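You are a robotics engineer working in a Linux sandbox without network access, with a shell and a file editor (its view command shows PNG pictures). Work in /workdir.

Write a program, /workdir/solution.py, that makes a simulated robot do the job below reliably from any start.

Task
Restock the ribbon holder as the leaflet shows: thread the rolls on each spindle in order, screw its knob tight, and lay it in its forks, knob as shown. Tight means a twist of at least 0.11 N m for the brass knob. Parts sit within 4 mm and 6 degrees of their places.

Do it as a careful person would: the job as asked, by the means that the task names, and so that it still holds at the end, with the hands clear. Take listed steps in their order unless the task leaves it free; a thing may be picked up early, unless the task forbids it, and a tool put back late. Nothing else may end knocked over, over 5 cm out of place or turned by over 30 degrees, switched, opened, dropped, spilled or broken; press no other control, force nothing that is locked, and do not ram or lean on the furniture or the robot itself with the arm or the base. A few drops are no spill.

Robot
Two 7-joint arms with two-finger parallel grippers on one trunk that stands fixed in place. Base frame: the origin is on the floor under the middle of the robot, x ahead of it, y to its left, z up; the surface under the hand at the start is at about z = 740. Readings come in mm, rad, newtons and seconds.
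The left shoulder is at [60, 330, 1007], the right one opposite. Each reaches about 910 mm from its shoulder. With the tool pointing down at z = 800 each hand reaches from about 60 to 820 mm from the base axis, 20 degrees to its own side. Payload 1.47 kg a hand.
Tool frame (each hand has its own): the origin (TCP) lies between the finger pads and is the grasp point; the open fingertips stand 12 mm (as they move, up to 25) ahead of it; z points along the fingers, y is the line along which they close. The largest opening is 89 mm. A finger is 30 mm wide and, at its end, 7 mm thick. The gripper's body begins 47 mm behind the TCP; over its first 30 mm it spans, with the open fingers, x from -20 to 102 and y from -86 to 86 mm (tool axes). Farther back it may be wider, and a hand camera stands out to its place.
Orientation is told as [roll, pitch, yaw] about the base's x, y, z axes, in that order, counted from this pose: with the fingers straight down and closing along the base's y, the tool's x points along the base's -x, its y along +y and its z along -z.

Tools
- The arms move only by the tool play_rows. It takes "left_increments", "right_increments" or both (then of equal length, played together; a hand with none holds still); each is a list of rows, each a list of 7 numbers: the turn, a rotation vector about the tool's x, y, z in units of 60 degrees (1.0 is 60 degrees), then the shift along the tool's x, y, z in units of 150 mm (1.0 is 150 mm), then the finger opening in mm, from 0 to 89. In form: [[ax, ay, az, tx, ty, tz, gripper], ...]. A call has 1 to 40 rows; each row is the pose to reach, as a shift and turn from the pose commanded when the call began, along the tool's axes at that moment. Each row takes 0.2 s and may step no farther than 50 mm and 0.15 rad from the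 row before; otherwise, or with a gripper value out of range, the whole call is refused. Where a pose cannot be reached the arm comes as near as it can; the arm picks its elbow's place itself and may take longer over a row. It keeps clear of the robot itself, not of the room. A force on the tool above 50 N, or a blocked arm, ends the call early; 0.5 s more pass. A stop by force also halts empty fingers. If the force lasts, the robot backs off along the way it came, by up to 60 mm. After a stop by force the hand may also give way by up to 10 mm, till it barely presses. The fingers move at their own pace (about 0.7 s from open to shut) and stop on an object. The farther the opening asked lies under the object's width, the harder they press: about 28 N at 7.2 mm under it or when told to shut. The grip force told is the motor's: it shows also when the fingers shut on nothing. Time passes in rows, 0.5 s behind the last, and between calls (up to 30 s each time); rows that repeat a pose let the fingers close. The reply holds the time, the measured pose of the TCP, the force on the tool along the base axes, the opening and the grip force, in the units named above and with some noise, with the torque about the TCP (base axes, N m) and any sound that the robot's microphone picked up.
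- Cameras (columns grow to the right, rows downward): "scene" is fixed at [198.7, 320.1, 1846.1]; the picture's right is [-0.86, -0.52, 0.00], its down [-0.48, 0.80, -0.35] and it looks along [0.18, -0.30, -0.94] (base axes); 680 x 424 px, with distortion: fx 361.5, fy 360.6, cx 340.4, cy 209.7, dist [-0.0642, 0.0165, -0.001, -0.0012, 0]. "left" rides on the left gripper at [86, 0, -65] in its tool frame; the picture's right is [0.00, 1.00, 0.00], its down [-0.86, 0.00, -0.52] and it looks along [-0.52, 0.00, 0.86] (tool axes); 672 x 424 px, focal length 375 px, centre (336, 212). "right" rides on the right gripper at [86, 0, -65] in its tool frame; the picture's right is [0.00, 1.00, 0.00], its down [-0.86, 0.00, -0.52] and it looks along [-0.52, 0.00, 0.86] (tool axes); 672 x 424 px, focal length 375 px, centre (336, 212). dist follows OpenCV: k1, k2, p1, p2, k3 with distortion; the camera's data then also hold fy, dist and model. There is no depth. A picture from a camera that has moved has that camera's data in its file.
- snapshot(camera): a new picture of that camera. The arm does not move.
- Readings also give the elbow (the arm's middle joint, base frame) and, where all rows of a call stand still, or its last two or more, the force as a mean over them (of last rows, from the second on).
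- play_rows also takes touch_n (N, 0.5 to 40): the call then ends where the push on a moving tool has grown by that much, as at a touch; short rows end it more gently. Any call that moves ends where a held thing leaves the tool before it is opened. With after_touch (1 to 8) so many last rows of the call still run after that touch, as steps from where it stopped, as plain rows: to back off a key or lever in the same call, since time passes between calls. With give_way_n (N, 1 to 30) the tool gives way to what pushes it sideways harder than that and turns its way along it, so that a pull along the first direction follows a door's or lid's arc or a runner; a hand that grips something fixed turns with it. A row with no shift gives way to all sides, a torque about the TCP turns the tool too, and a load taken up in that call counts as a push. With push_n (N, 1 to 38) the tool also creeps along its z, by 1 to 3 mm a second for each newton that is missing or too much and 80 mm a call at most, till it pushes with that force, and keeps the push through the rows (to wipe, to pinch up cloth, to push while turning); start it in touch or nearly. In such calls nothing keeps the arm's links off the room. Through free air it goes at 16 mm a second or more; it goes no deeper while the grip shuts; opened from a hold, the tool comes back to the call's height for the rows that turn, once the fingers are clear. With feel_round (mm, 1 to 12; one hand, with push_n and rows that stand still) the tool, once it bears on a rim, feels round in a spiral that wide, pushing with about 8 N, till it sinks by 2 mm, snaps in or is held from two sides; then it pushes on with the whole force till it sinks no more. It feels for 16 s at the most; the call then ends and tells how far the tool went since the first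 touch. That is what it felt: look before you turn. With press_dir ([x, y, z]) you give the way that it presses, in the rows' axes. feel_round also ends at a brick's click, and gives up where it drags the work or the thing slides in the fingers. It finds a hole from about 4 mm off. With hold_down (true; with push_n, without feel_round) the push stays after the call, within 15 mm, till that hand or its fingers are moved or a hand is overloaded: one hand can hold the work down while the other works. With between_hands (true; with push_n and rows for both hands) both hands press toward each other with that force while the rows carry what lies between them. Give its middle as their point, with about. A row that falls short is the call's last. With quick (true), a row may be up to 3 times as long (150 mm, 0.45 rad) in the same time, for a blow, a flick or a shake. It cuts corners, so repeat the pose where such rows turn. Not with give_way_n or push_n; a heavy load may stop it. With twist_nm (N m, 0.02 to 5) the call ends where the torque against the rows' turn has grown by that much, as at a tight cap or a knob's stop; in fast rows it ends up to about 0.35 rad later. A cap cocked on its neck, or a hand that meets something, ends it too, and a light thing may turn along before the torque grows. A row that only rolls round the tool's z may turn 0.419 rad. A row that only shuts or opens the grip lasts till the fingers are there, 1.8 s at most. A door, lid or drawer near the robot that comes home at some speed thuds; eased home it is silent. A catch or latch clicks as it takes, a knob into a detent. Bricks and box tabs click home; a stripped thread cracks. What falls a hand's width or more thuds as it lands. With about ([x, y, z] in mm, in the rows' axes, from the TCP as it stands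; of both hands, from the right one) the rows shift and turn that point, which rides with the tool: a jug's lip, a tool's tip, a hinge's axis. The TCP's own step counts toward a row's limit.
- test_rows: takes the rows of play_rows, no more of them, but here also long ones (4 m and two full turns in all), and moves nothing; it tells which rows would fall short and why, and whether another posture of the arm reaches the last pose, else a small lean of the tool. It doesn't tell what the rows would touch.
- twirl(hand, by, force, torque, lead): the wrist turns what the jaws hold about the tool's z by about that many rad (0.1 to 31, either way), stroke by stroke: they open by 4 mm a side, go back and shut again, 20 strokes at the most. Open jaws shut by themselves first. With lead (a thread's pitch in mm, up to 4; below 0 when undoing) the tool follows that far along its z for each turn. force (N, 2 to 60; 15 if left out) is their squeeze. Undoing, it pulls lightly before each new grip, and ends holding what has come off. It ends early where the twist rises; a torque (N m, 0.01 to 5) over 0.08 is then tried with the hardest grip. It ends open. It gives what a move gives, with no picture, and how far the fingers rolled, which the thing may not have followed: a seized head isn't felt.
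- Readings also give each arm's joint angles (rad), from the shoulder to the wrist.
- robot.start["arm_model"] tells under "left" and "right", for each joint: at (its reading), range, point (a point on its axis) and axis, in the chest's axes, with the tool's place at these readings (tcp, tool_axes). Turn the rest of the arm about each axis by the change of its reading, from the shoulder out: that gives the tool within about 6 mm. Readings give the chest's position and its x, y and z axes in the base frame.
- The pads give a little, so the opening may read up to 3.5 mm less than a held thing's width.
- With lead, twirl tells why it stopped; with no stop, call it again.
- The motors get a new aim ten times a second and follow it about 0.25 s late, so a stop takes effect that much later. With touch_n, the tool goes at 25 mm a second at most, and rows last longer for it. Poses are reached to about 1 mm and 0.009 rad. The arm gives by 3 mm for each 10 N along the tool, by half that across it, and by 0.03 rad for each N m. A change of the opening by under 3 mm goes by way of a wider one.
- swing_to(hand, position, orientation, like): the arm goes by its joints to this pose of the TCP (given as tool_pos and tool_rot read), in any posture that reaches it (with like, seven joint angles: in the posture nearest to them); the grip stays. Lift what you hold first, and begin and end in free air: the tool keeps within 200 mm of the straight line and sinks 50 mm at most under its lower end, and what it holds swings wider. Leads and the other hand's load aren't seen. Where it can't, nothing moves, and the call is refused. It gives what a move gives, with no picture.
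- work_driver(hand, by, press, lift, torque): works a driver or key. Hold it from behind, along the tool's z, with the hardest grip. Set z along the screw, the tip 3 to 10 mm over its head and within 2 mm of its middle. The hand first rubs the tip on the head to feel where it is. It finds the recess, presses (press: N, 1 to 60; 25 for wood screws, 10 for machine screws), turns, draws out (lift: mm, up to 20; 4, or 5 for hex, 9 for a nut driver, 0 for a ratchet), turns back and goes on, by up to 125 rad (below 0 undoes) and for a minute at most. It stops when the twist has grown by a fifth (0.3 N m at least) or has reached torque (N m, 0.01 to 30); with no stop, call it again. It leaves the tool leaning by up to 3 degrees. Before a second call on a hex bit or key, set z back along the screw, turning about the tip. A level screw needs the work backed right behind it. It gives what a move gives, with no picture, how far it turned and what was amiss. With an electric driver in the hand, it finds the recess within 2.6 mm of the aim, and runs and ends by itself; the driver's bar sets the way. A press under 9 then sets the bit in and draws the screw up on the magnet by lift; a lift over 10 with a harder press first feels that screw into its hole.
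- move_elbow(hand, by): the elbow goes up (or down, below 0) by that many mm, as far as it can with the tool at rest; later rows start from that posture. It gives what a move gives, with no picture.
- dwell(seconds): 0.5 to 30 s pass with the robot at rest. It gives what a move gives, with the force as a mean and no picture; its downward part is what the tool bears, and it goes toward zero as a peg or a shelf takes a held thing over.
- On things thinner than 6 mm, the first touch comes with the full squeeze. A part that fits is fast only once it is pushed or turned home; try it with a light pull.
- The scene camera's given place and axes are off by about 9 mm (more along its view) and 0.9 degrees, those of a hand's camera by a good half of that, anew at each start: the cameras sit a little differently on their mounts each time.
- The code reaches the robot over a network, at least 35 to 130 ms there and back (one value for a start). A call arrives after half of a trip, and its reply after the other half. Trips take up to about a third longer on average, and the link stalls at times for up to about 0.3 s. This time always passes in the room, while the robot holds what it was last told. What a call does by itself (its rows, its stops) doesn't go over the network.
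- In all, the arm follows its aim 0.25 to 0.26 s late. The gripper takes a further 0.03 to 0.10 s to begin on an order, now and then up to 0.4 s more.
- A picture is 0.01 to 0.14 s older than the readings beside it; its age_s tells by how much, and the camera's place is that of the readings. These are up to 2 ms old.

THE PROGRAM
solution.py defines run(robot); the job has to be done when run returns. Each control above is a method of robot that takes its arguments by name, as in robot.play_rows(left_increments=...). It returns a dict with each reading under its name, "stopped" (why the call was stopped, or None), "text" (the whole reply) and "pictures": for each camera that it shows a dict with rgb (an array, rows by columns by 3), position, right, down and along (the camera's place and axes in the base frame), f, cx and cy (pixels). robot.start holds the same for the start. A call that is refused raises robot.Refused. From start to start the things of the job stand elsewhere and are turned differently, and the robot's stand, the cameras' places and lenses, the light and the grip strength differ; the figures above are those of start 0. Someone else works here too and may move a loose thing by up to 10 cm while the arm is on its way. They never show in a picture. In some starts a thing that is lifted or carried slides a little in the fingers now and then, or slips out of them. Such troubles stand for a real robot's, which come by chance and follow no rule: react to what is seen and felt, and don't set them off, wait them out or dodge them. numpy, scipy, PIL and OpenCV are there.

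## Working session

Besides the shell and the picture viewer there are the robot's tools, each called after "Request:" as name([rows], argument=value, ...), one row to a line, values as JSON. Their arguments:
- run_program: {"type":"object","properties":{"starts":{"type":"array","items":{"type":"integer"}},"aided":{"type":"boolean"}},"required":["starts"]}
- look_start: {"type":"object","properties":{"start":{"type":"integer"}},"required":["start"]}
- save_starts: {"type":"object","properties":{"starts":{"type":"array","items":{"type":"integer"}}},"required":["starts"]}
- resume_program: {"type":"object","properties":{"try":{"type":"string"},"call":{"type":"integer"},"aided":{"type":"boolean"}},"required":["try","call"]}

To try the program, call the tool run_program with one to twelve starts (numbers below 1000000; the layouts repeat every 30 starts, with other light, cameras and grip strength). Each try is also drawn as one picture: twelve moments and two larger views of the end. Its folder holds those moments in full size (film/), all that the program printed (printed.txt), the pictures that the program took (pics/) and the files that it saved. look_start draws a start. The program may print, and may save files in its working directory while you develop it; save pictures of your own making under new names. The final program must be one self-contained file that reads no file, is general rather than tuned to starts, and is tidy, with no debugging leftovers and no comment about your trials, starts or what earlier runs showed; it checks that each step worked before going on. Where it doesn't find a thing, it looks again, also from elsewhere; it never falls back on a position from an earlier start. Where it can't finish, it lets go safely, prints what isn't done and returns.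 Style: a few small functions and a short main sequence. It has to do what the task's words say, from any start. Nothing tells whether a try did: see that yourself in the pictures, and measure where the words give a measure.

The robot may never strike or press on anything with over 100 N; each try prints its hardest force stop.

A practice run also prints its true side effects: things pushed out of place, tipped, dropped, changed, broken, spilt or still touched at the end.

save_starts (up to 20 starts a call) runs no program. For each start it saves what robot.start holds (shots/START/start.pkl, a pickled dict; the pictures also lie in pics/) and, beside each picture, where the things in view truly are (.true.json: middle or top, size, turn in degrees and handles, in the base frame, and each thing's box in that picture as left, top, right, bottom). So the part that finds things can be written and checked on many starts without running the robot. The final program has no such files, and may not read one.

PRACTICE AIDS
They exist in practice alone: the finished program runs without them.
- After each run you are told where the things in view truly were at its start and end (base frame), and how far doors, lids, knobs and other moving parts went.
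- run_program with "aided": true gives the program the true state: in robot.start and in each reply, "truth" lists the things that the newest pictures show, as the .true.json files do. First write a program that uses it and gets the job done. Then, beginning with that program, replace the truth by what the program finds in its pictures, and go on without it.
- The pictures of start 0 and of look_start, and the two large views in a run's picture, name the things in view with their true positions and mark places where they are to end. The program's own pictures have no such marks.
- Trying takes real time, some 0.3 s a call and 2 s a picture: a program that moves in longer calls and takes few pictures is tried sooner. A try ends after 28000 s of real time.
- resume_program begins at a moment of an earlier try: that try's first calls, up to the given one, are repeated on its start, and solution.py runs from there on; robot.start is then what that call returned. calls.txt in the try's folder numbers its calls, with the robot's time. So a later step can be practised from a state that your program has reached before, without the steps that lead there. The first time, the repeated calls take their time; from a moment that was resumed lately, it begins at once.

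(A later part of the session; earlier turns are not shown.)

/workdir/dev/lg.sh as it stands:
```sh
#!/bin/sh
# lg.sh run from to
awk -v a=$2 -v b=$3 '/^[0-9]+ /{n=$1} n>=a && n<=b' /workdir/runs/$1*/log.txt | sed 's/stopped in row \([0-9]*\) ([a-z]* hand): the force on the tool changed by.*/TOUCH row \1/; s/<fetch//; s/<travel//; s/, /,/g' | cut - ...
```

Request:
run_program(starts=[81,82,83,85,87,88,89,70,71,73,67,64], aided=true)

```text
start 81: the program ran to its end; ended at 455 s after 199 calls; force stops 0; side effects: none; picture: runs/021_start81/film.png
truly, at the start (base frame, mm): silver spindle middle [464.0, 282.0, 831.0], turned -165.0 degrees; narrow ribbon roll middle [416.0, 509.0, 750.0], turned 114.0 degrees; narrow ribbon roll middle [558.0, 379.0, 750.0], turned -4.0 degrees; narrow ribbon roll middle [369.0, 366.0, 750.0], turned -38.0 degrees; narrow ribbon roll middle [727.0, 534.0, 750.0], turned 13.0 degrees; narrow ribbon roll middle [634.0, 462.0, 750.0], turned 56.0 degrees; narrow ribbon roll middle [670.0, 267.0, 750.0], turned -154.0 degrees; narrow ribbon roll middle [485.0, 643.0, 750.0], turned 55.0 degrees; silver spindle middle [385.0, 140.0, 831.0], turned 162.0 degrees; wide ribbon roll middle [692.0, -229.0, 754.0], turned 161.0 degrees; wide ribbon roll middle [537.0, -219.0, 754.0], turned -113.0 degrees; wide ribbon roll middle [708.0, -118.0, 754.0], turned -126.0 degrees; wide ribbon roll middle [410.0, -222.0, 754.0], turned 179.0 degrees; wide ribbon roll middle [583.0, -99.0, 754.0], turned 41.0 degrees; brass knob middle [337.0, -93.0, 756.0], turned -34.0 degrees; brass knob middle [388.0, -25.0, 756.0], turned -87.0 degrees
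truly, at the end (base frame, mm): silver spindle middle [470.0, 65.0, 835.0], turned 147.0 degrees; narrow ribbon roll middle [469.0, 176.0, 782.0], turned 73.0 degrees; narrow ribbon roll middle [470.0, 175.0, 840.0], turned -66.0 degrees; narrow ribbon roll middle [470.0, 176.0, 860.0], turned -15.0 degrees; narrow ribbon roll middle [470.0, 177.0, 880.0], turned -143.0 degrees; narrow ribbon roll middle [485.0, 643.0, 750.0], turned 55.0 degrees; silver spindle middle [470.0, 175.0, 835.0], turned 150.0 degrees; wide ribbon roll middle [692.0, -229.0, 754.0], turned 161.0 degrees; wide ribbon roll middle [537.0, -219.0, 754.0], turned -113.0 degrees; wide ribbon roll middle [708.0, -118.0, 754.0], turned -126.0 degrees; wide ribbon roll middle [410.0, -222.0, 754.0], turned 179.0 degrees; wide ribbon roll middle [583.0, -99.0, 754.0], turned 41.0 degrees; brass knob middle [337.0, -93.0, 756.0], turned -34.0 degrees; brass knob middle [388.0, -25.0, 756.0], turned -87.0 degrees; leaflet middle [861.0, 182.0, 873.0], turned -96.0 degrees
[59 t144] seat_spindle: the spindle slipped out of the fingers
[133 t297] thread_roll: the yellow slipped out of the fingers
[197 t423] Stopped: no hand can get at the white. Not in place: white, pink, teal, black, gold, brown, knob, knob
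end 199 454.9

start 82: the program ran to its end; ended at 1056 s after 375 calls; force stops 0; side effects: none; picture: runs/021_start82/film.png
truly, at the start (base frame, mm): silver spindle middle [401.0, 280.0, 831.0], turned 117.0 degrees; narrow ribbon roll middle [604.0, 436.0, 750.0], turned 141.0 degrees; narrow ribbon roll middle [842.0, 481.0, 750.0], turned -149.0 degrees; narrow ribbon roll middle [607.0, 559.0, 750.0], turned 31.0 degrees; narrow ribbon roll middle [464.0, 365.0, 750.0], turned 95.0 degrees; narrow ribbon roll middle [716.0, 311.0, 750.0], turned -111.0 degrees; narrow ribbon roll middle [434.0, 123.0, 750.0], turned -164.0 degrees; narrow ribbon roll middle [443.0, 445.0, 750.0], turned 160.0 degrees; silver spindle middle [549.0, 349.0, 831.0], turned -79.0 degrees; wide ribbon roll middle [557.0, -8.0, 754.0], turned -34.0 degrees; wide ribbon roll middle [450.0, -127.0, 754.0], turned 42.0 degrees; wide ribbon roll middle [723.0, -52.0, 754.0], turned -34.0 degrees; wide ribbon roll middle [738.0, -210.0, 754.0], turned -180.0 degrees; wide ribbon roll middle [447.0, -236.0, 754.0], turned -120.0 degrees; brass knob middle [444.0, 43.0, 756.0], turned -54.0 degrees; brass knob middle [536.0, -89.0, 756.0], turned -19.0 degrees
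truly, at the end (base frame, mm): silver spindle middle [710.0, 181.0, 838.0], turned -180.0 degrees; narrow ribbon roll middle [631.0, 233.0, 796.0], turned 0.0 degrees; narrow ribbon roll middle [631.0, 213.0, 796.0], turned 180.0 degrees; narrow ribbon roll middle [630.0, 193.0, 796.0], turned 0.0 degrees; narrow ribbon roll middle [631.0, 174.0, 796.0], turned 0.0 degrees; narrow ribbon roll middle [630.0, 154.0, 796.0], turned 180.0 degrees; narrow ribbon roll middle [631.0, 134.0, 796.0], turned 180.0 degrees; narrow ribbon roll middle [631.0, 115.0, 796.0], turned 180.0 degrees; silver spindle middle [630.0, 179.0, 798.0], turned 180.0 degrees; wide ribbon roll middle [709.0, 230.0, 836.0], turned 0.0 degrees; wide ribbon roll middle [710.0, 202.0, 836.0], turned 0.0 degrees; wide ribbon roll middle [709.0, 174.0, 836.0], turned -180.0 degrees; wide ribbon roll middle [710.0, 146.0, 836.0], turned -180.0 degrees; wide ribbon roll middle [710.0, 118.0, 836.0], turned -180.0 degrees; brass knob middle [710.0, 83.0, 838.0], turned 0.0 degrees; brass knob middle [630.0, 82.0, 798.0], turned 0.0 degrees
end 375 1055.6

start 83: the program ran to its end; ended at 1041 s after 376 calls; force stops 0; side effects: none; picture: runs/021_start83/film.png
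truly, at the start (base frame, mm): silver spindle middle [587.0, -19.0, 831.0], turned 84.0 degrees; narrow ribbon roll middle [577.0, 708.0, 750.0], turned 92.0 degrees; narrow ribbon roll middle [827.0, 363.0, 750.0], turned -68.0 degrees; narrow ribbon roll middle [438.0, 628.0, 750.0], turned 55.0 degrees; narrow ribbon roll middle [601.0, 547.0, 750.0], turned 178.0 degrees; narrow ribbon roll middle [775.0, 475.0, 750.0], turned 58.0 degrees; narrow ribbon roll middle [550.0, 385.0, 750.0], turned 156.0 degrees; narrow ribbon roll middle [509.0, 508.0, 750.0], turned -72.0 degrees; silver spindle middle [392.0, 379.0, 831.0], turned 61.0 degrees; wide ribbon roll middle [718.0, -7.0, 754.0], turned 61.0 degrees; wide ribbon roll middle [545.0, -162.0, 754.0], turned 91.0 degrees; wide ribbon roll middle [714.0, -113.0, 754.0], turned -9.0 degrees; wide ribbon roll middle [501.0, -67.0, 754.0], turned -20.0 degrees; wide ribbon roll middle [406.0, -38.0, 754.0], turned 165.0 degrees; brass knob middle [440.0, 86.0, 756.0], turned 99.0 degrees; brass knob middle [427.0, 206.0, 756.0], turned 54.0 degrees
truly, at the end (base frame, mm): silver spindle middle [709.0, 178.0, 838.0], turned 0.0 degrees; narrow ribbon roll middle [629.0, 231.0, 796.0], turned 0.0 degrees; narrow ribbon roll middle [629.0, 211.0, 796.0], turned 180.0 degrees; narrow ribbon roll middle [629.0, 190.0, 796.0], turned 0.0 degrees; narrow ribbon roll middle [629.0, 171.0, 796.0], turned -178.0 degrees; narrow ribbon roll middle [629.0, 151.0, 796.0], turned 0.0 degrees; narrow ribbon roll middle [629.0, 131.0, 796.0], turned 180.0 degrees; narrow ribbon roll middle [629.0, 112.0, 796.0], turned 180.0 degrees; silver spindle middle [629.0, 177.0, 798.0], turned 0.0 degrees; wide ribbon roll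 middle [709.0, 227.0, 836.0], turned 0.0 degrees; wide ribbon roll middle [709.0, 200.0, 836.0], turned 0.0 degrees; wide ribbon roll middle [709.0, 172.0, 836.0], turned 180.0 degrees; wide ribbon roll middle [709.0, 144.0, 836.0], turned 180.0 degrees; wide ribbon roll middle [709.0, 116.0, 836.0], turned 0.0 degrees; brass knob middle [709.0, 81.0, 838.0], turned 0.0 degrees; brass knob middle [629.0, 80.0, 798.0], turned 0.0 degrees
end 376 1040.7

start 85: the program ran to its end; ended at 1049 s after 361 calls; force stops 0; side effects: none; picture: runs/021_start85/film.png
truly, at the start (base frame, mm): silver spindle middle [473.0, 172.0, 831.0], turned -123.0 degrees; narrow ribbon roll middle [620.0, 211.0, 750.0], turned 131.0 degrees; narrow ribbon roll middle [327.0, 526.0, 750.0], turned 69.0 degrees; narrow ribbon roll middle [536.0, 357.0, 750.0], turned -32.0 degrees; narrow ribbon roll middle [493.0, 536.0, 750.0], turned 95.0 degrees; narrow ribbon roll middle [401.0, 328.0, 750.0], turned -26.0 degrees; narrow ribbon roll middle [426.0, 438.0, 750.0], turned 85.0 degrees; narrow ribbon roll middle [744.0, 329.0, 750.0], turned -169.0 degrees; silver spindle middle [420.0, -111.0, 831.0], turned 170.0 degrees; wide ribbon roll middle [442.0, -394.0, 754.0], turned -61.0 degrees; wide ribbon roll middle [362.0, 213.0, 754.0], turned -88.0 degrees; wide ribbon roll middle [533.0, -157.0, 754.0], turned -47.0 degrees; wide ribbon roll middle [319.0, -37.0, 754.0], turned 82.0 degrees; wide ribbon roll middle [395.0, -196.0, 754.0], turned 60.0 degrees; brass knob middle [309.0, 40.0, 756.0], turned -129.0 degrees; brass knob middle [307.0, -226.0, 756.0], turned 48.0 degrees
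truly, at the end (base frame, mm): silver spindle middle [530.0, 78.0, 798.0], turned -180.0 degrees; narrow ribbon roll middle [530.0, 131.0, 796.0], turned -180.0 degrees; narrow ribbon roll middle [529.0, 112.0, 796.0], turned 0.0 degrees; narrow ribbon roll middle [530.0, 92.0, 796.0], turned 1.0 degrees; narrow ribbon roll middle [529.0, 72.0, 796.0], turned 0.0 degrees; narrow ribbon roll middle [530.0, 53.0, 796.0], turned 1.0 degrees; narrow ribbon roll middle [530.0, 33.0, 796.0], turned 0.0 degrees; narrow ribbon roll middle [530.0, 13.0, 796.0], turned -180.0 degrees; silver spindle middle [609.0, 77.0, 838.0], turned 0.0 degrees; wide ribbon roll middle [609.0, 127.0, 836.0], turned 0.0 degrees; wide ribbon roll middle [609.0, 99.0, 836.0], turned -180.0 degrees; wide ribbon roll middle [609.0, 71.0, 836.0], turned -180.0 degrees; wide ribbon roll middle [609.0, 43.0, 836.0], turned 0.0 degrees; wide ribbon roll middle [609.0, 15.0, 836.0], turned 0.0 degrees; brass knob middle [530.0, -19.0, 798.0], turned -180.0 degrees; brass knob middle [609.0, -20.0, 838.0], turned 0.0 degrees
[45 t120] seat_spindle: the hex head did not sink into its socket
[115 t252] thread_roll: the fingers did not close on the orange
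end 361 1049.2

start 87: the program ran to its end; ended at 993 s after 343 calls; force stops 0; side effects: none; picture: runs/021_start87/film.png
truly, at the start (base frame, mm): silver spindle middle [640.0, 247.0, 831.0], turned -52.0 degrees; narrow ribbon roll middle [724.0, 238.0, 750.0], turned -97.0 degrees; narrow ribbon roll middle [515.0, 456.0, 750.0], turned 87.0 degrees; narrow ribbon roll middle [526.0, 182.0, 750.0], turned 80.0 degrees; narrow ribbon roll middle [386.0, 397.0, 750.0], turned -141.0 degrees; narrow ribbon roll middle [646.0, 383.0, 750.0], turned 14.0 degrees; narrow ribbon roll middle [419.0, 160.0, 750.0], turned 111.0 degrees; narrow ribbon roll middle [535.0, 322.0, 750.0], turned -111.0 degrees; silver spindle middle [702.0, -152.0, 831.0], turned 88.0 degrees; wide ribbon roll middle [594.0, -411.0, 754.0], turned -81.0 degrees; wide ribbon roll middle [352.0, -94.0, 754.0], turned 165.0 degrees; wide ribbon roll middle [623.0, -249.0, 754.0], turned -24.0 degrees; wide ribbon roll middle [435.0, -408.0, 754.0], turned 100.0 degrees; wide ribbon roll middle [477.0, -199.0, 754.0], turned 90.0 degrees; brass knob middle [347.0, 119.0, 756.0], turned 157.0 degrees; brass knob middle [483.0, -305.0, 756.0], turned 74.0 degrees
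truly, at the end (base frame, mm): silver spindle middle [579.0, 30.0, 798.0], turned 1.0 degrees; narrow ribbon roll middle [579.0, 84.0, 796.0], turned 180.0 degrees; narrow ribbon roll middle [579.0, 64.0, 796.0], turned 0.0 degrees; narrow ribbon roll middle [579.0, 44.0, 797.0], turned 0.0 degrees; narrow ribbon roll middle [579.0, 24.0, 796.0], turned 180.0 degrees; narrow ribbon roll middle [579.0, 5.0, 796.0], turned 0.0 degrees; narrow ribbon roll middle [579.0, -15.0, 796.0], turned -180.0 degrees; narrow ribbon roll middle [579.0, -35.0, 796.0], turned 180.0 degrees; silver spindle middle [661.0, 28.0, 838.0], turned 0.0 degrees; wide ribbon roll middle [661.0, 78.0, 837.0], turned 180.0 degrees; wide ribbon roll middle [661.0, 50.0, 836.0], turned -180.0 degrees; wide ribbon roll middle [661.0, 22.0, 836.0], turned 180.0 degrees; wide ribbon roll middle [661.0, -5.0, 836.0], turned 0.0 degrees; wide ribbon roll middle [661.0, -34.0, 836.0], turned 0.0 degrees; brass knob middle [579.0, -67.0, 798.0], turned 180.0 degrees; brass knob middle [661.0, -69.0, 838.0], turned 0.0 degrees
end 343 993.0

start 88: the program ran to its end; ended at 1115 s after 400 calls; force stops 0; side effects: none; picture: runs/021_start88/film.png
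truly, at the start (base frame, mm): silver spindle middle [349.0, -50.0, 831.0], turned 173.0 degrees; narrow ribbon roll middle [530.0, 220.0, 750.0], turned 66.0 degrees; narrow ribbon roll middle [405.0, 172.0, 750.0], turned -177.0 degrees; narrow ribbon roll middle [717.0, 289.0, 750.0], turned -107.0 degrees; narrow ribbon roll middle [376.0, 52.0, 750.0], turned -172.0 degrees; narrow ribbon roll middle [536.0, 448.0, 750.0], turned 84.0 degrees; narrow ribbon roll middle [356.0, 441.0, 750.0], turned -91.0 degrees; narrow ribbon roll middle [438.0, 294.0, 750.0], turned -168.0 degrees; silver spindle middle [355.0, -150.0, 831.0], turned -96.0 degrees; wide ribbon roll middle [585.0, -290.0, 754.0], turned -59.0 degrees; wide ribbon roll middle [371.0, -284.0, 754.0], turned -91.0 degrees; wide ribbon roll middle [599.0, -159.0, 754.0], turned 15.0 degrees; wide ribbon roll middle [495.0, -156.0, 754.0], turned 17.0 degrees; wide ribbon roll middle [461.0, -305.0, 754.0], turned -38.0 degrees; brass knob middle [410.0, -71.0, 756.0], turned 40.0 degrees; brass knob middle [689.0, -191.0, 756.0], turned 37.0 degrees
truly, at the end (base frame, mm): silver spindle middle [581.0, 27.0, 798.0], turned 180.0 degrees; narrow ribbon roll middle [580.0, 81.0, 796.0], turned 0.0 degrees; narrow ribbon roll middle [581.0, 62.0, 796.0], turned 180.0 degrees; narrow ribbon roll middle [580.0, 41.0, 796.0], turned 180.0 degrees; narrow ribbon roll middle [581.0, 21.0, 796.0], turned 0.0 degrees; narrow ribbon roll middle [580.0, 2.0, 796.0], turned 0.0 degrees; narrow ribbon roll middle [580.0, -18.0, 796.0], turned 175.0 degrees; narrow ribbon roll middle [580.0, -38.0, 796.0], turned 180.0 degrees; silver spindle middle [659.0, 28.0, 838.0], turned 180.0 degrees; wide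 ribbon roll middle [659.0, 77.0, 836.0], turned 180.0 degrees; wide ribbon roll middle [659.0, 50.0, 836.0], turned 180.0 degrees; wide ribbon roll middle [659.0, 22.0, 836.0], turned 0.0 degrees; wide ribbon roll middle [659.0, -6.0, 836.0], turned 0.0 degrees; wide ribbon roll middle [659.0, -34.0, 836.0], turned 180.0 degrees; brass knob middle [659.0, -69.0, 838.0], turned 0.0 degrees; brass knob middle [580.0, -70.0, 798.0], turned 0.0 degrees
end 400 1115.2

start 89: the program ran to its end; ended at 1172 s after 425 calls; force stops 0; side effects: none; picture: runs/021_start89/film.png
truly, at the start (base frame, mm): silver spindle middle [459.0, 383.0, 831.0], turned 39.0 degrees; narrow ribbon roll middle [663.0, 539.0, 750.0], turned -1.0 degrees; narrow ribbon roll middle [453.0, 594.0, 750.0], turned -58.0 degrees; narrow ribbon roll middle [475.0, 300.0, 750.0], turned -133.0 degrees; narrow ribbon roll middle [358.0, 497.0, 750.0], turned -67.0 degrees; narrow ribbon roll middle [570.0, 491.0, 750.0], turned -52.0 degrees; narrow ribbon roll middle [443.0, 476.0, 750.0], turned -112.0 degrees; narrow ribbon roll middle [724.0, 389.0, 750.0], turned 167.0 degrees; silver spindle middle [607.0, 309.0, 831.0], turned 99.0 degrees; wide ribbon roll middle [379.0, -269.0, 754.0], turned -34.0 degrees; wide ribbon roll middle [508.0, -176.0, 754.0], turned 91.0 degrees; wide ribbon roll middle [635.0, -49.0, 754.0], turned -30.0 degrees; wide ribbon roll middle [480.0, -94.0, 754.0], turned 81.0 degrees; wide ribbon roll middle [525.0, -295.0, 754.0], turned 37.0 degrees; brass knob middle [362.0, 362.0, 756.0], turned 97.0 degrees; brass knob middle [375.0, 137.0, 756.0], turned 113.0 degrees
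truly, at the end (base frame, mm): silver spindle middle [659.0, 127.0, 838.0], turned 0.0 degrees; narrow ribbon roll middle [581.0, 180.0, 796.0], turned 179.0 degrees; narrow ribbon roll middle [580.0, 160.0, 796.0], turned 179.0 degrees; narrow ribbon roll middle [580.0, 140.0, 796.0], turned 180.0 degrees; narrow ribbon roll middle [580.0, 121.0, 796.0], turned -1.0 degrees; narrow ribbon roll middle [580.0, 101.0, 796.0], turned 179.0 degrees; narrow ribbon roll middle [579.0, 82.0, 796.0], turned 180.0 degrees; narrow ribbon roll middle [579.0, 62.0, 796.0], turned 180.0 degrees; silver spindle middle [580.0, 126.0, 798.0], turned -1.0 degrees; wide ribbon roll middle [660.0, 177.0, 836.0], turned 0.0 degrees; wide ribbon roll middle [659.0, 149.0, 836.0], turned 0.0 degrees; wide ribbon roll middle [659.0, 120.0, 836.0], turned -180.0 degrees; wide ribbon roll middle [659.0, 92.0, 836.0], turned 0.0 degrees; wide ribbon roll middle [659.0, 64.0, 836.0], turned 0.0 degrees; brass knob middle [659.0, 30.0, 838.0], turned 0.0 degrees; brass knob middle [579.0, 29.0, 798.0], turned 180.0 degrees
[69 t166] seat_spindle: the hex head did not sink into its socket
[117 t258] thread_roll: the fingers did not close on the orange
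[204 t434] thread_roll: the white slipped out of the fingers
end 425 1171.4

start 70: the program ran to its end; ended at 1050 s after 371 calls; force stops 0; side effects: none; picture: runs/021_start70/film.png
truly, at the start (base frame, mm): silver spindle middle [665.0, 264.0, 831.0], turned -10.0 degrees; narrow ribbon roll middle [449.0, 360.0, 750.0], turned 70.0 degrees; narrow ribbon roll middle [599.0, 166.0, 750.0], turned 13.0 degrees; narrow ribbon roll middle [575.0, 380.0, 750.0], turned -4.0 degrees; narrow ribbon roll middle [450.0, 257.0, 750.0], turned -112.0 degrees; narrow ribbon roll middle [667.0, 454.0, 750.0], turned 41.0 degrees; narrow ribbon roll middle [560.0, 251.0, 750.0], turned -143.0 degrees; narrow ribbon roll middle [774.0, 204.0, 750.0], turned 141.0 degrees; silver spindle middle [414.0, -64.0, 831.0], turned 124.0 degrees; wide ribbon roll middle [580.0, -290.0, 754.0], turned 143.0 degrees; wide ribbon roll middle [430.0, -287.0, 754.0], turned -65.0 degrees; wide ribbon roll middle [559.0, -182.0, 754.0], turned -110.0 degrees; wide ribbon roll middle [746.0, -150.0, 754.0], turned 61.0 degrees; wide ribbon roll middle [448.0, -192.0, 754.0], turned -107.0 degrees; brass knob middle [444.0, 40.0, 756.0], turned -96.0 degrees; brass knob middle [467.0, 157.0, 756.0], turned 94.0 degrees
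truly, at the end (base frame, mm): silver spindle middle [709.0, 29.0, 838.0], turned 0.0 degrees; narrow ribbon roll middle [629.0, 81.0, 796.0], turned 0.0 degrees; narrow ribbon roll middle [629.0, 62.0, 796.0], turned 0.0 degrees; narrow ribbon roll middle [629.0, 42.0, 796.0], turned 0.0 degrees; narrow ribbon roll middle [629.0, 22.0, 796.0], turned 0.0 degrees; narrow ribbon roll middle [629.0, 3.0, 796.0], turned 0.0 degrees; narrow ribbon roll middle [629.0, -17.0, 796.0], turned -180.0 degrees; narrow ribbon roll middle [629.0, -36.0, 796.0], turned -180.0 degrees; silver spindle middle [629.0, 28.0, 798.0], turned -180.0 degrees; wide ribbon roll middle [709.0, 79.0, 836.0], turned 180.0 degrees; wide ribbon roll middle [710.0, 51.0, 836.0], turned 0.0 degrees; wide ribbon roll middle [709.0, 22.0, 836.0], turned 180.0 degrees; wide ribbon roll middle [709.0, -6.0, 836.0], turned 0.0 degrees; wide ribbon roll middle [709.0, -34.0, 836.0], turned 180.0 degrees; brass knob middle [709.0, -68.0, 838.0], turned 180.0 degrees; brass knob middle [629.0, -69.0, 798.0], turned -180.0 degrees
[80 t183] seat_spindle: the hex head did not sink into its socket
[113 t248] thread_roll: the red slipped out of the fingers
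end 371 1049.6

start 71: the program ran to its end; ended at 234 s after 102 calls; force stops 0; side effects: none; picture: runs/021_start71/film.png
truly, at the start (base frame, mm): silver spindle middle [663.0, -147.0, 831.0], turned 62.0 degrees; narrow ribbon roll middle [600.0, 326.0, 750.0], turned 11.0 degrees; narrow ribbon roll middle [497.0, 244.0, 750.0], turned -54.0 degrees; narrow ribbon roll middle [483.0, 453.0, 750.0], turned -167.0 degrees; narrow ribbon roll middle [593.0, 233.0, 750.0], turned 105.0 degrees; narrow ribbon roll middle [805.0, 204.0, 750.0], turned -88.0 degrees; narrow ribbon roll middle [418.0, 81.0, 750.0], turned -26.0 degrees; narrow ribbon roll middle [686.0, 239.0, 750.0], turned -2.0 degrees; silver spindle middle [520.0, -35.0, 835.0], turned -90.0 degrees; wide ribbon roll middle [568.0, -278.0, 754.0], turned -89.0 degrees; wide ribbon roll middle [450.0, -141.0, 754.0], turned -94.0 degrees; wide ribbon roll middle [516.0, -367.0, 754.0], turned -22.0 degrees; wide ribbon roll middle [423.0, -47.0, 754.0], turned 22.0 degrees; wide ribbon roll middle [575.0, -156.0, 754.0], turned -83.0 degrees; brass knob middle [580.0, -53.0, 756.0], turned -65.0 degrees; brass knob middle [384.0, -136.0, 756.0], turned -100.0 degrees
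truly, at the end (base frame, mm): silver spindle middle [520.0, 75.0, 835.0], turned 90.0 degrees; narrow ribbon roll middle [600.0, 326.0, 750.0], turned 11.0 degrees; narrow ribbon roll middle [497.0, 244.0, 750.0], turned -54.0 degrees; narrow ribbon roll middle [483.0, 453.0, 750.0], turned -167.0 degrees; narrow ribbon roll middle [593.0, 233.0, 750.0], turned 105.0 degrees; narrow ribbon roll middle [805.0, 204.0, 750.0], turned -88.0 degrees; narrow ribbon roll middle [418.0, 81.0, 750.0], turned -26.0 degrees; narrow ribbon roll middle [686.0, 239.0, 750.0], turned -2.0 degrees; silver spindle middle [520.0, -35.0, 835.0], turned -90.0 degrees; wide ribbon roll middle [568.0, -278.0, 754.0], turned -89.0 degrees; wide ribbon roll middle [450.0, -141.0, 754.0], turned -94.0 degrees; wide ribbon roll middle [516.0, -367.0, 754.0], turned -22.0 degrees; wide ribbon roll middle [423.0, -47.0, 754.0], turned 22.0 degrees; wide ribbon roll middle [575.0, -156.0, 754.0], turned -83.0 degrees; brass knob middle [721.0, -190.0, 756.0], turned -108.0 degrees; brass knob middle [384.0, -136.0, 756.0], turned -100.0 degrees
[100 t232] Stopped: the spindle is nowhere to be seen. Not in place: red, orange, yellow, green, blue, purple, white, pink, teal, black, gold, brown, knob, knob, spindle
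end 102 234.2

start 73: the program ran to its end; ended at 1134 s after 406 calls; force stops 0; side effects: none; picture: runs/021_start73/film.png
truly, at the start (base frame, mm): silver spindle middle [484.0, 178.0, 831.0], turned 168.0 degrees; narrow ribbon roll middle [582.0, 483.0, 750.0], turned 142.0 degrees; narrow ribbon roll middle [710.0, 400.0, 750.0], turned -95.0 degrees; narrow ribbon roll middle [717.0, 241.0, 750.0], turned 178.0 degrees; narrow ribbon roll middle [510.0, 370.0, 750.0], turned -31.0 degrees; narrow ribbon roll middle [687.0, 313.0, 750.0], turned 0.0 degrees; narrow ribbon roll middle [578.0, 243.0, 750.0], turned -165.0 degrees; narrow ribbon roll middle [471.0, 90.0, 750.0], turned 52.0 degrees; silver spindle middle [570.0, 15.0, 835.0], turned -90.0 degrees; wide ribbon roll middle [708.0, -172.0, 754.0], turned 43.0 degrees; wide ribbon roll middle [484.0, -162.0, 754.0], turned 4.0 degrees; wide ribbon roll middle [726.0, -277.0, 754.0], turned -95.0 degrees; wide ribbon roll middle [591.0, -295.0, 754.0], turned 36.0 degrees; wide ribbon roll middle [583.0, -112.0, 754.0], turned 22.0 degrees; brass knob middle [792.0, 299.0, 756.0], turned -143.0 degrees; brass knob middle [477.0, -67.0, 756.0], turned 24.0 degrees
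truly, at the end (base frame, mm): silver spindle middle [681.0, 76.0, 798.0], turned -180.0 degrees; narrow ribbon roll middle [681.0, 130.0, 796.0], turned -180.0 degrees; narrow ribbon roll middle [681.0, 110.0, 796.0], turned -180.0 degrees; narrow ribbon roll middle [681.0, 90.0, 796.0], turned -180.0 degrees; narrow ribbon roll middle [680.0, 71.0, 796.0], turned 0.0 degrees; narrow ribbon roll middle [681.0, 51.0, 796.0], turned 0.0 degrees; narrow ribbon roll middle [681.0, 31.0, 796.0], turned -180.0 degrees; narrow ribbon roll middle [681.0, 12.0, 796.0], turned 0.0 degrees; silver spindle middle [761.0, 79.0, 838.0], turned -180.0 degrees; wide ribbon roll middle [761.0, 128.0, 836.0], turned 0.0 degrees; wide ribbon roll middle [761.0, 100.0, 836.0], turned 0.0 degrees; wide ribbon roll middle [761.0, 72.0, 836.0], turned -180.0 degrees; wide ribbon roll middle [761.0, 44.0, 836.0], turned 0.0 degrees; wide ribbon roll middle [761.0, 16.0, 836.0], turned 180.0 degrees; brass knob middle [761.0, -18.0, 838.0], turned -180.0 degrees; brass knob middle [681.0, -21.0, 798.0], turned 0.0 degrees
[194 t532] screw_knob: the knob did not come tight
[203 t558] screw_knob: the knob did not come tight
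[364 t1036] screw_knob: the knob did not come tight
[374 t1063] screw_knob: the knob did not come tight
end 406 1133.7

start 67: the program ran to its end; ended at 1025 s after 387 calls; force stops 0; side effects: none; picture: runs/021_start67/film.png
truly, at the start (base frame, mm): silver spindle middle [443.0, 359.0, 831.0], turned -22.0 degrees; narrow ribbon roll middle [639.0, 476.0, 750.0], turned -6.0 degrees; narrow ribbon roll middle [606.0, 365.0, 750.0], turned -176.0 degrees; narrow ribbon roll middle [724.0, 223.0, 750.0], turned 38.0 degrees; narrow ribbon roll middle [618.0, 207.0, 750.0], turned -19.0 degrees; narrow ribbon roll middle [855.0, 256.0, 750.0], turned -140.0 degrees; narrow ribbon roll middle [475.0, 200.0, 750.0], turned -97.0 degrees; narrow ribbon roll middle [713.0, 353.0, 750.0], turned -6.0 degrees; silver spindle middle [566.0, 281.0, 831.0], turned 108.0 degrees; wide ribbon roll middle [666.0, -379.0, 754.0], turned -117.0 degrees; wide ribbon roll middle [515.0, -191.0, 754.0], turned 46.0 degrees; wide ribbon roll middle [700.0, -276.0, 754.0], turned 112.0 degrees; wide ribbon roll middle [505.0, -318.0, 754.0], turned -149.0 degrees; wide ribbon roll middle [630.0, -135.0, 754.0], turned 2.0 degrees; brass knob middle [481.0, 424.0, 756.0], turned -110.0 degrees; brass knob middle [441.0, -61.0, 756.0], turned 21.0 degrees
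truly, at the end (base frame, mm): silver spindle middle [761.0, 26.0, 838.0], turned 0.0 degrees; narrow ribbon roll middle [680.0, 82.0, 796.0], turned 0.0 degrees; narrow ribbon roll middle [679.0, 62.0, 796.0], turned 180.0 degrees; narrow ribbon roll middle [679.0, 41.0, 796.0], turned 0.0 degrees; narrow ribbon roll middle [680.0, 22.0, 796.0], turned 179.0 degrees; narrow ribbon roll middle [679.0, 2.0, 796.0], turned 180.0 degrees; narrow ribbon roll middle [679.0, -18.0, 796.0], turned 180.0 degrees; narrow ribbon roll middle [679.0, -37.0, 796.0], turned 0.0 degrees; silver spindle middle [679.0, 28.0, 798.0], turned 0.0 degrees; wide ribbon roll middle [761.0, 75.0, 836.0], turned 180.0 degrees; wide ribbon roll middle [761.0, 47.0, 836.0], turned 0.0 degrees; wide ribbon roll middle [761.0, 19.0, 836.0], turned -178.0 degrees; wide ribbon roll middle [761.0, -11.0, 836.0], turned 0.0 degrees; wide ribbon roll middle [761.0, -41.0, 836.0], turned 180.0 degrees; brass knob middle [761.0, -71.0, 838.0], turned 180.0 degrees; brass knob middle [679.0, -69.0, 798.0], turned 0.0 degrees
[326 t784] screw_knob: the fingers did not close on the knob
end 387 1024.5

start 64: the program ran to its end; ended at 989 s after 343 calls; force stops 0; side effects: none; picture: runs/021_start64/film.png
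truly, at the start (base frame, mm): silver spindle middle [694.0, 263.0, 831.0], turned 86.0 degrees; narrow ribbon roll middle [875.0, 429.0, 750.0], turned 165.0 degrees; narrow ribbon roll middle [594.0, 323.0, 750.0], turned -140.0 degrees; narrow ribbon roll middle [763.0, 286.0, 750.0], turned -2.0 degrees; narrow ribbon roll middle [572.0, 484.0, 750.0], turned 43.0 degrees; narrow ribbon roll middle [782.0, 400.0, 750.0], turned 42.0 degrees; narrow ribbon roll middle [519.0, 91.0, 750.0], turned 180.0 degrees; narrow ribbon roll middle [681.0, 353.0, 750.0], turned 63.0 degrees; silver spindle middle [582.0, -251.0, 831.0], turned 20.0 degrees; wide ribbon roll middle [668.0, -354.0, 754.0], turned 142.0 degrees; wide ribbon roll middle [754.0, -226.0, 754.0], turned 96.0 degrees; wide ribbon roll middle [701.0, -145.0, 754.0], turned -8.0 degrees; wide ribbon roll middle [618.0, -125.0, 754.0], turned -11.0 degrees; wide ribbon roll middle [514.0, -67.0, 754.0], turned 109.0 degrees; brass knob middle [669.0, 202.0, 756.0], turned -157.0 degrees; brass knob middle [668.0, 91.0, 756.0], turned 66.0 degrees
truly, at the end (base frame, mm): silver spindle middle [731.0, 78.0, 798.0], turned 0.0 degrees; narrow ribbon roll middle [732.0, 132.0, 796.0], turned 0.0 degrees; narrow ribbon roll middle [731.0, 112.0, 796.0], turned -1.0 degrees; narrow ribbon roll middle [731.0, 92.0, 796.0], turned 179.0 degrees; narrow ribbon roll middle [731.0, 73.0, 796.0], turned 0.0 degrees; narrow ribbon roll middle [731.0, 53.0, 796.0], turned 0.0 degrees; narrow ribbon roll middle [731.0, 34.0, 796.0], turned 0.0 degrees; narrow ribbon roll middle [731.0, 14.0, 796.0], turned 0.0 degrees; silver spindle middle [811.0, 79.0, 838.0], turned 0.0 degrees; wide ribbon roll middle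 [811.0, 128.0, 836.0], turned -180.0 degrees; wide ribbon roll middle [811.0, 100.0, 836.0], turned -180.0 degrees; wide ribbon roll middle [811.0, 72.0, 836.0], turned 0.0 degrees; wide ribbon roll middle [811.0, 43.0, 836.0], turned -180.0 degrees; wide ribbon roll middle [811.0, 14.0, 836.0], turned -1.0 degrees; brass knob middle [731.0, -19.0, 798.0], turned 0.0 degrees; brass knob middle [811.0, -19.0, 838.0], turned 0.0 degrees
end 343 989.2
```

```bash
cd /workdir; dev/lg.sh 021_start85 33 48 180; dev/lg.sh 021_start89 56 72 180;  dev/lg.sh 021_start70 66 83 180
```

```text
33 t98 l move<take<seat_spindle 10 [473.6,170.2,886.5] F [0.4,-0.3,0.3] gap 56.2 q [0.2,0.0,0.2,2.3,-0.0,0.9,0.5] ez 1297 
34 t100 l grip<take<seat_spindle 2 [473.6,170.3,886.6] F [0.0,0.4,0.0] gap 13.4 q [0.2,0.0,0.2,2.3,-0.0,0.9,0.5] ez 1297 
35 snapshot look<take<seat_spindle
    trace [-0.6  0.1  0.   0.   0.   0. ] 0.62 at [472.2 170.6 740. ]
36 t102 l move<take<seat_spindle 5 [473.6,170.4,911.5] F [-0.5,-0.3,-1.7] gap 13.4 q [0.2,-0.0,0.2,2.2,0.0,0.9,0.5] ez 1298 
37 t104 l fly<seat_spindle 7 [420.6,122.2,932.7] F [0.2,0.6,-1.1] gap 13.4 q [0.3,-0.1,0.3,2.3,0.0,1.0,0.1] ez 1306 
38 t105 l move<insert_hex<seat_spindle 2 [420.1,110.0,931.8] F [-1.2,0.2,-1.5] gap 13.4 q [0.3,-0.1,0.3,2.3,0.0,1.0,0.2] ez 1303 
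39 t108 l move<insert_hex<seat_spindle 15 [420.9,110.5,901.1] F [1.1,0.6,-0.7] gap 13.4 q [0.3,-0.1,0.3,2.3,0.0,0.9,0.2] ez 1304 TOUCH row 15
40 t110 l insert_hex<seat_spindle 3 [421.1,98.8,910.2] F [-0.2,0.1,-1.8] gap 13.4 q [0.3,0.0,0.3,2.2,-0.2,1.1,0.4] ez 1299 
41 t111 l move<settle<insert_hex<seat_spindle 2 [420.5,98.9,909.9] F [0.1,0.5,-1.2] gap 13.4 q [0.3,0.0,0.3,2.2,-0.2,1.1,0.4] ez 1299 
42 t113 l move<insert_hex<seat_spindle 11 [420.2,99.0,897.9] F [0.1,0.3,0.1] gap 13.4 q [0.3,0.0,0.3,2.2,-0.2,1.0,0.4] ez 1297 TOUCH row 11
43 t117 l insert_hex<seat_spindle 16 [420.8,121.8,894.9] F [1.3,0.2,-0.1] gap 13.4 q [0.2,-0.1,0.3,2.4,0.0,0.9,0.2] ez 1303 
44 t118 l move<insert_hex<seat_spindle 6 [421.0,122.3,894.9] F [0.2,0.4,0.9] gap 13.4 q [0.2,-0.1,0.3,2.3,0.0,0.9,0.2] ez 1302 TOUCH row 2
45 t120 l move<seat_spindle 5 [419.7,122.4,932.8] F [-0.6,-0.4,-1.4] gap 13.4 q [0.2,-0.1,0.3,2.3,0.0,1.0,0.1] ez 1302 
!!! seat_spindle: the hex head did not sink into its socket
46 t122 l fly<put_down<free_hands 7 [314.8,137.7,910.4] F [-0.4,0.2,-0.8] gap 13.4 q [0.3,-0.5,0.3,2.6,0.2,1.0,0.2] ez 1289 
47 t124 l move<put_down<free_hands 11 [316.4,136.8,890.8] F [0.4,-0.6,0.5] gap 13.4 q [0.3,-0.4,0.3,2.7,0.2,0.9,0.2] ez 1292 TOUCH row 9
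48 t126 l grip<release<put_down<free_hands 2 [316.3,136.9,890.7] F [-0.1,-0.7,0.4] gap 54.0 q [0.3,-0.4,0.3,2.7,0.2,0.9,0.2] ez 1292 
56 t142 l move<take<seat_spindle 10 [459.6,384.5,885.8] F [-0.1,0.4,0.1] gap 55.8 q [0.2,-0.1,-0.3,2.4,-0.0,0.8,-0.1] ez 1303 
57 t143 l grip<take<seat_spindle 2 [459.6,384.4,886.0] F [0.2,0.3,-0.1] gap 13.1 q [0.2,-0.1,-0.3,2.4,-0.0,0.8,-0.1] ez 1303 
58 snapshot look<take<seat_spindle
    trace [-0.5  0.7  0.   0.   0.  -0. ] 0.71 at [458.9 383.7 740. ]
59 t145 l move<take<seat_spindle 5 [459.1,384.4,912.3] F [0.0,-0.2,-0.4] gap 13.1 q [0.2,-0.2,-0.3,2.4,-0.1,0.9,-0.1] ez 1303 
60 t150 l fly<seat_spindle 21 [472.2,63.9,929.9] F [-0.7,0.2,-1.6] gap 12.9 q [0.5,0.1,0.1,2.0,-0.0,1.0,0.4] ez 1293 
61 t151 l move<insert_hex<seat_spindle 2 [472.6,51.5,931.4] F [-1.3,-0.2,-0.8] gap 12.9 q [0.5,0.1,0.1,2.0,-0.0,1.0,0.4] ez 1290 
62 t154 l move<insert_hex<seat_spindle 15 [471.6,52.4,907.0] F [-0.4,-0.4,0.2] gap 12.9 q [0.5,0.2,0.1,2.0,-0.0,0.9,0.4] ez 1289 TOUCH row 12
63 t155 l insert_hex<seat_spindle 3 [472.2,40.3,917.0] F [0.4,1.4,-1.9] gap 12.9 q [0.6,0.3,0.1,1.9,-0.2,1.2,0.6] ez 1277 
64 t156 l move<settle<insert_hex<seat_spindle 2 [470.4,40.1,915.6] F [-0.1,0.7,-1.6] gap 12.9 q [0.6,0.2,0.1,1.9,-0.2,1.2,0.6] ez 1280 
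65 t157 l move<settle<insert_hex<seat_spindle 2 [471.7,40.7,915.7] F [0.2,-0.7,-2.0] gap 12.9 q [0.6,0.3,0.1,1.9,-0.2,1.2,0.6] ez 1278 
66 t160 l move<insert_hex<seat_spindle 11 [471.5,39.4,907.4] F [0.5,-0.1,0.9] gap 12.9 q [0.6,0.3,0.1,1.9,-0.2,1.1,0.6] ez 1275 TOUCH row 9
67 t164 l insert_hex<seat_spindle 16 [472.1,63.9,909.5] F [-0.2,0.3,8.1] gap 12.9 q [0.5,0.1,0.1,2.1,-0.0,1.0,0.4] ez 1290 
68 t165 l move<insert_hex<seat_spindle 10 [472.3,64.2,909.5] F [0.1,-0.5,-0.1] gap 12.9 q [0.5,0.1,0.1,2.1,-0.0,1.0,0.4] ez 1290 TOUCH row 3
69 t166 l move<seat_spindle 4 [470.7,65.2,931.6] F [0.4,0.6,-1.6] gap 12.9 q [0.5,0.1,0.1,2.0,0.0,1.0,0.4] ez 1291 
!!! seat_spindle: the hex head did not sink into its socket
70 t168 l fly<put_down<free_hands 7 [366.9,49.1,916.4] F [0.7,-0.6,-2.0] gap 12.9 q [0.6,-0.1,0.2,2.3,0.0,0.9,0.5] ez 1304 
71 t171 l move<put_down<free_hands 11 [366.2,48.8,895.4] F [0.1,0.4,-0.4] gap 12.9 q [0.6,-0.1,0.2,2.4,0.0,0.9,0.5] ez 1301 TOUCH row 9
72 t172 l grip<release<put_down<free_hands 2 [366.3,48.7,895.4] F [0.0,-0.4,0.6] gap 53.8 q [0.6,-0.1,0.2,2.4,0.0,0.9,0.5] ez 1301 
66 t155 l fly<confirm<seat_spindle 6 [665.6,218.5,985.9] F [0.4,0.3,-0.2] gap 55.8 q [0.2,0.5,-0.0,1.3,0.0,1.3,0.2] ez 1237 
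67 snapshot look<confirm<seat_spindle
    locate spindle True (array([665.6,263.3,831.5]),array([0.,0.,1.]))
    best_trace spindle [ 0.2  0.8  0.   0.   0.  19.5] 0.68 at [665.8 264.1 740. ]
68 t157 l fly<take<seat_spindle 5 [665.6,263.8,969.7] F [-0.3,0.0,0.0] gap 55.8 q [0.2,0.5,-0.1,1.4,0.0,1.3,0.1] ez 1242 
69 t161 l move<take<seat_spindle 10 [665.6,264.3,884.9] F [0.1,-0.4,0.7] gap 55.8 q [0.2,0.5,-0.1,1.5,0.0,1.1,0.1] ez 1233 
70 t163 l grip<take<seat_spindle 2 [665.3,264.8,885.1] F [0.8,-0.2,0.1] gap 12.9 q [0.1,0.5,-0.1,1.5,0.0,1.1,0.1] ez 1231 
71 snapshot look<take<seat_spindle
    trace [-0.3  0.3  0.   0.   0.  -0. ] 0.75 at [665.4 264.3 740. ]
72 t164 l move<take<seat_spindle 5 [665.9,264.6,910.3] F [-0.1,-0.6,-1.7] gap 12.9 q [0.1,0.5,-0.1,1.5,0.0,1.1,0.1] ez 1235 
73 t168 l fly<seat_spindle 16 [520.9,-34.1,931.0] F [0.7,0.0,-1.0] gap 12.9 q [0.5,0.4,0.2,1.6,-0.1,1.1,0.4] ez 1252 
74 t169 l move<insert_hex<seat_spindle 2 [520.7,-46.2,930.5] F [-0.8,-0.2,-0.9] gap 12.9 q [0.6,0.5,0.2,1.5,-0.1,1.1,0.4] ez 1246 
75 t173 l move<insert_hex<seat_spindle 15 [521.9,-47.4,900.1] F [0.1,-0.2,-1.0] gap 12.9 q [0.6,0.5,0.2,1.6,-0.1,1.1,0.4] ez 1243 TOUCH row 15
76 t174 l insert_hex<seat_spindle 3 [521.2,-57.4,909.3] F [0.4,0.5,-1.1] gap 12.9 q [0.7,0.6,0.1,1.3,-0.2,1.3,0.5] ez 1215 
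77 t176 l move<insert_hex<seat_spindle 11 [521.1,-57.8,903.8] F [0.1,-0.6,-1.0] gap 12.9 q [0.7,0.6,0.1,1.4,-0.2,1.3,0.5] ez 1216 TOUCH row 6
78 t180 l insert_hex<seat_spindle 16 [521.8,-35.8,900.3] F [-0.2,0.7,-1.3] gap 12.9 q [0.5,0.5,0.2,1.6,-0.1,1.1,0.4] ez 1246 
79 t181 l move<insert_hex<seat_spindle 9 [521.6,-35.5,895.5] F [-0.2,1.0,-0.3] gap 12.9 q [0.5,0.5,0.2,1.6,-0.1,1.0,0.4] ez 1247 TOUCH row 6
80 t183 l move<seat_spindle 5 [520.8,-34.0,930.7] F [0.6,0.7,-1.5] gap 12.9 q [0.5,0.4,0.2,1.6,-0.1,1.1,0.4] ez 1253 
!!! seat_spindle: the hex head did not sink into its socket
81 t185 l fly<put_down<free_hands 7 [416.4,-50.9,909.3] F [0.4,0.5,-1.0] gap 12.9 q [0.6,0.2,0.2,1.9,-0.1,1.0,0.5] ez 1283 
82 t188 l move<put_down<free_hands 11 [417.1,-51.6,891.2] F [0.1,1.2,0.0] gap 12.9 q [0.6,0.3,0.2,2.0,-0.1,0.9,0.5] ez 1277 TOUCH row 9
83 t189 l grip<release<put_down<free_hands 2 [416.8,-51.1,891.2] F [0.1,0.2,-0.8] gap 53.5 q [0.6,0.3,0.2,2.0,-0.1,0.9,0.5] ez 1277 
```

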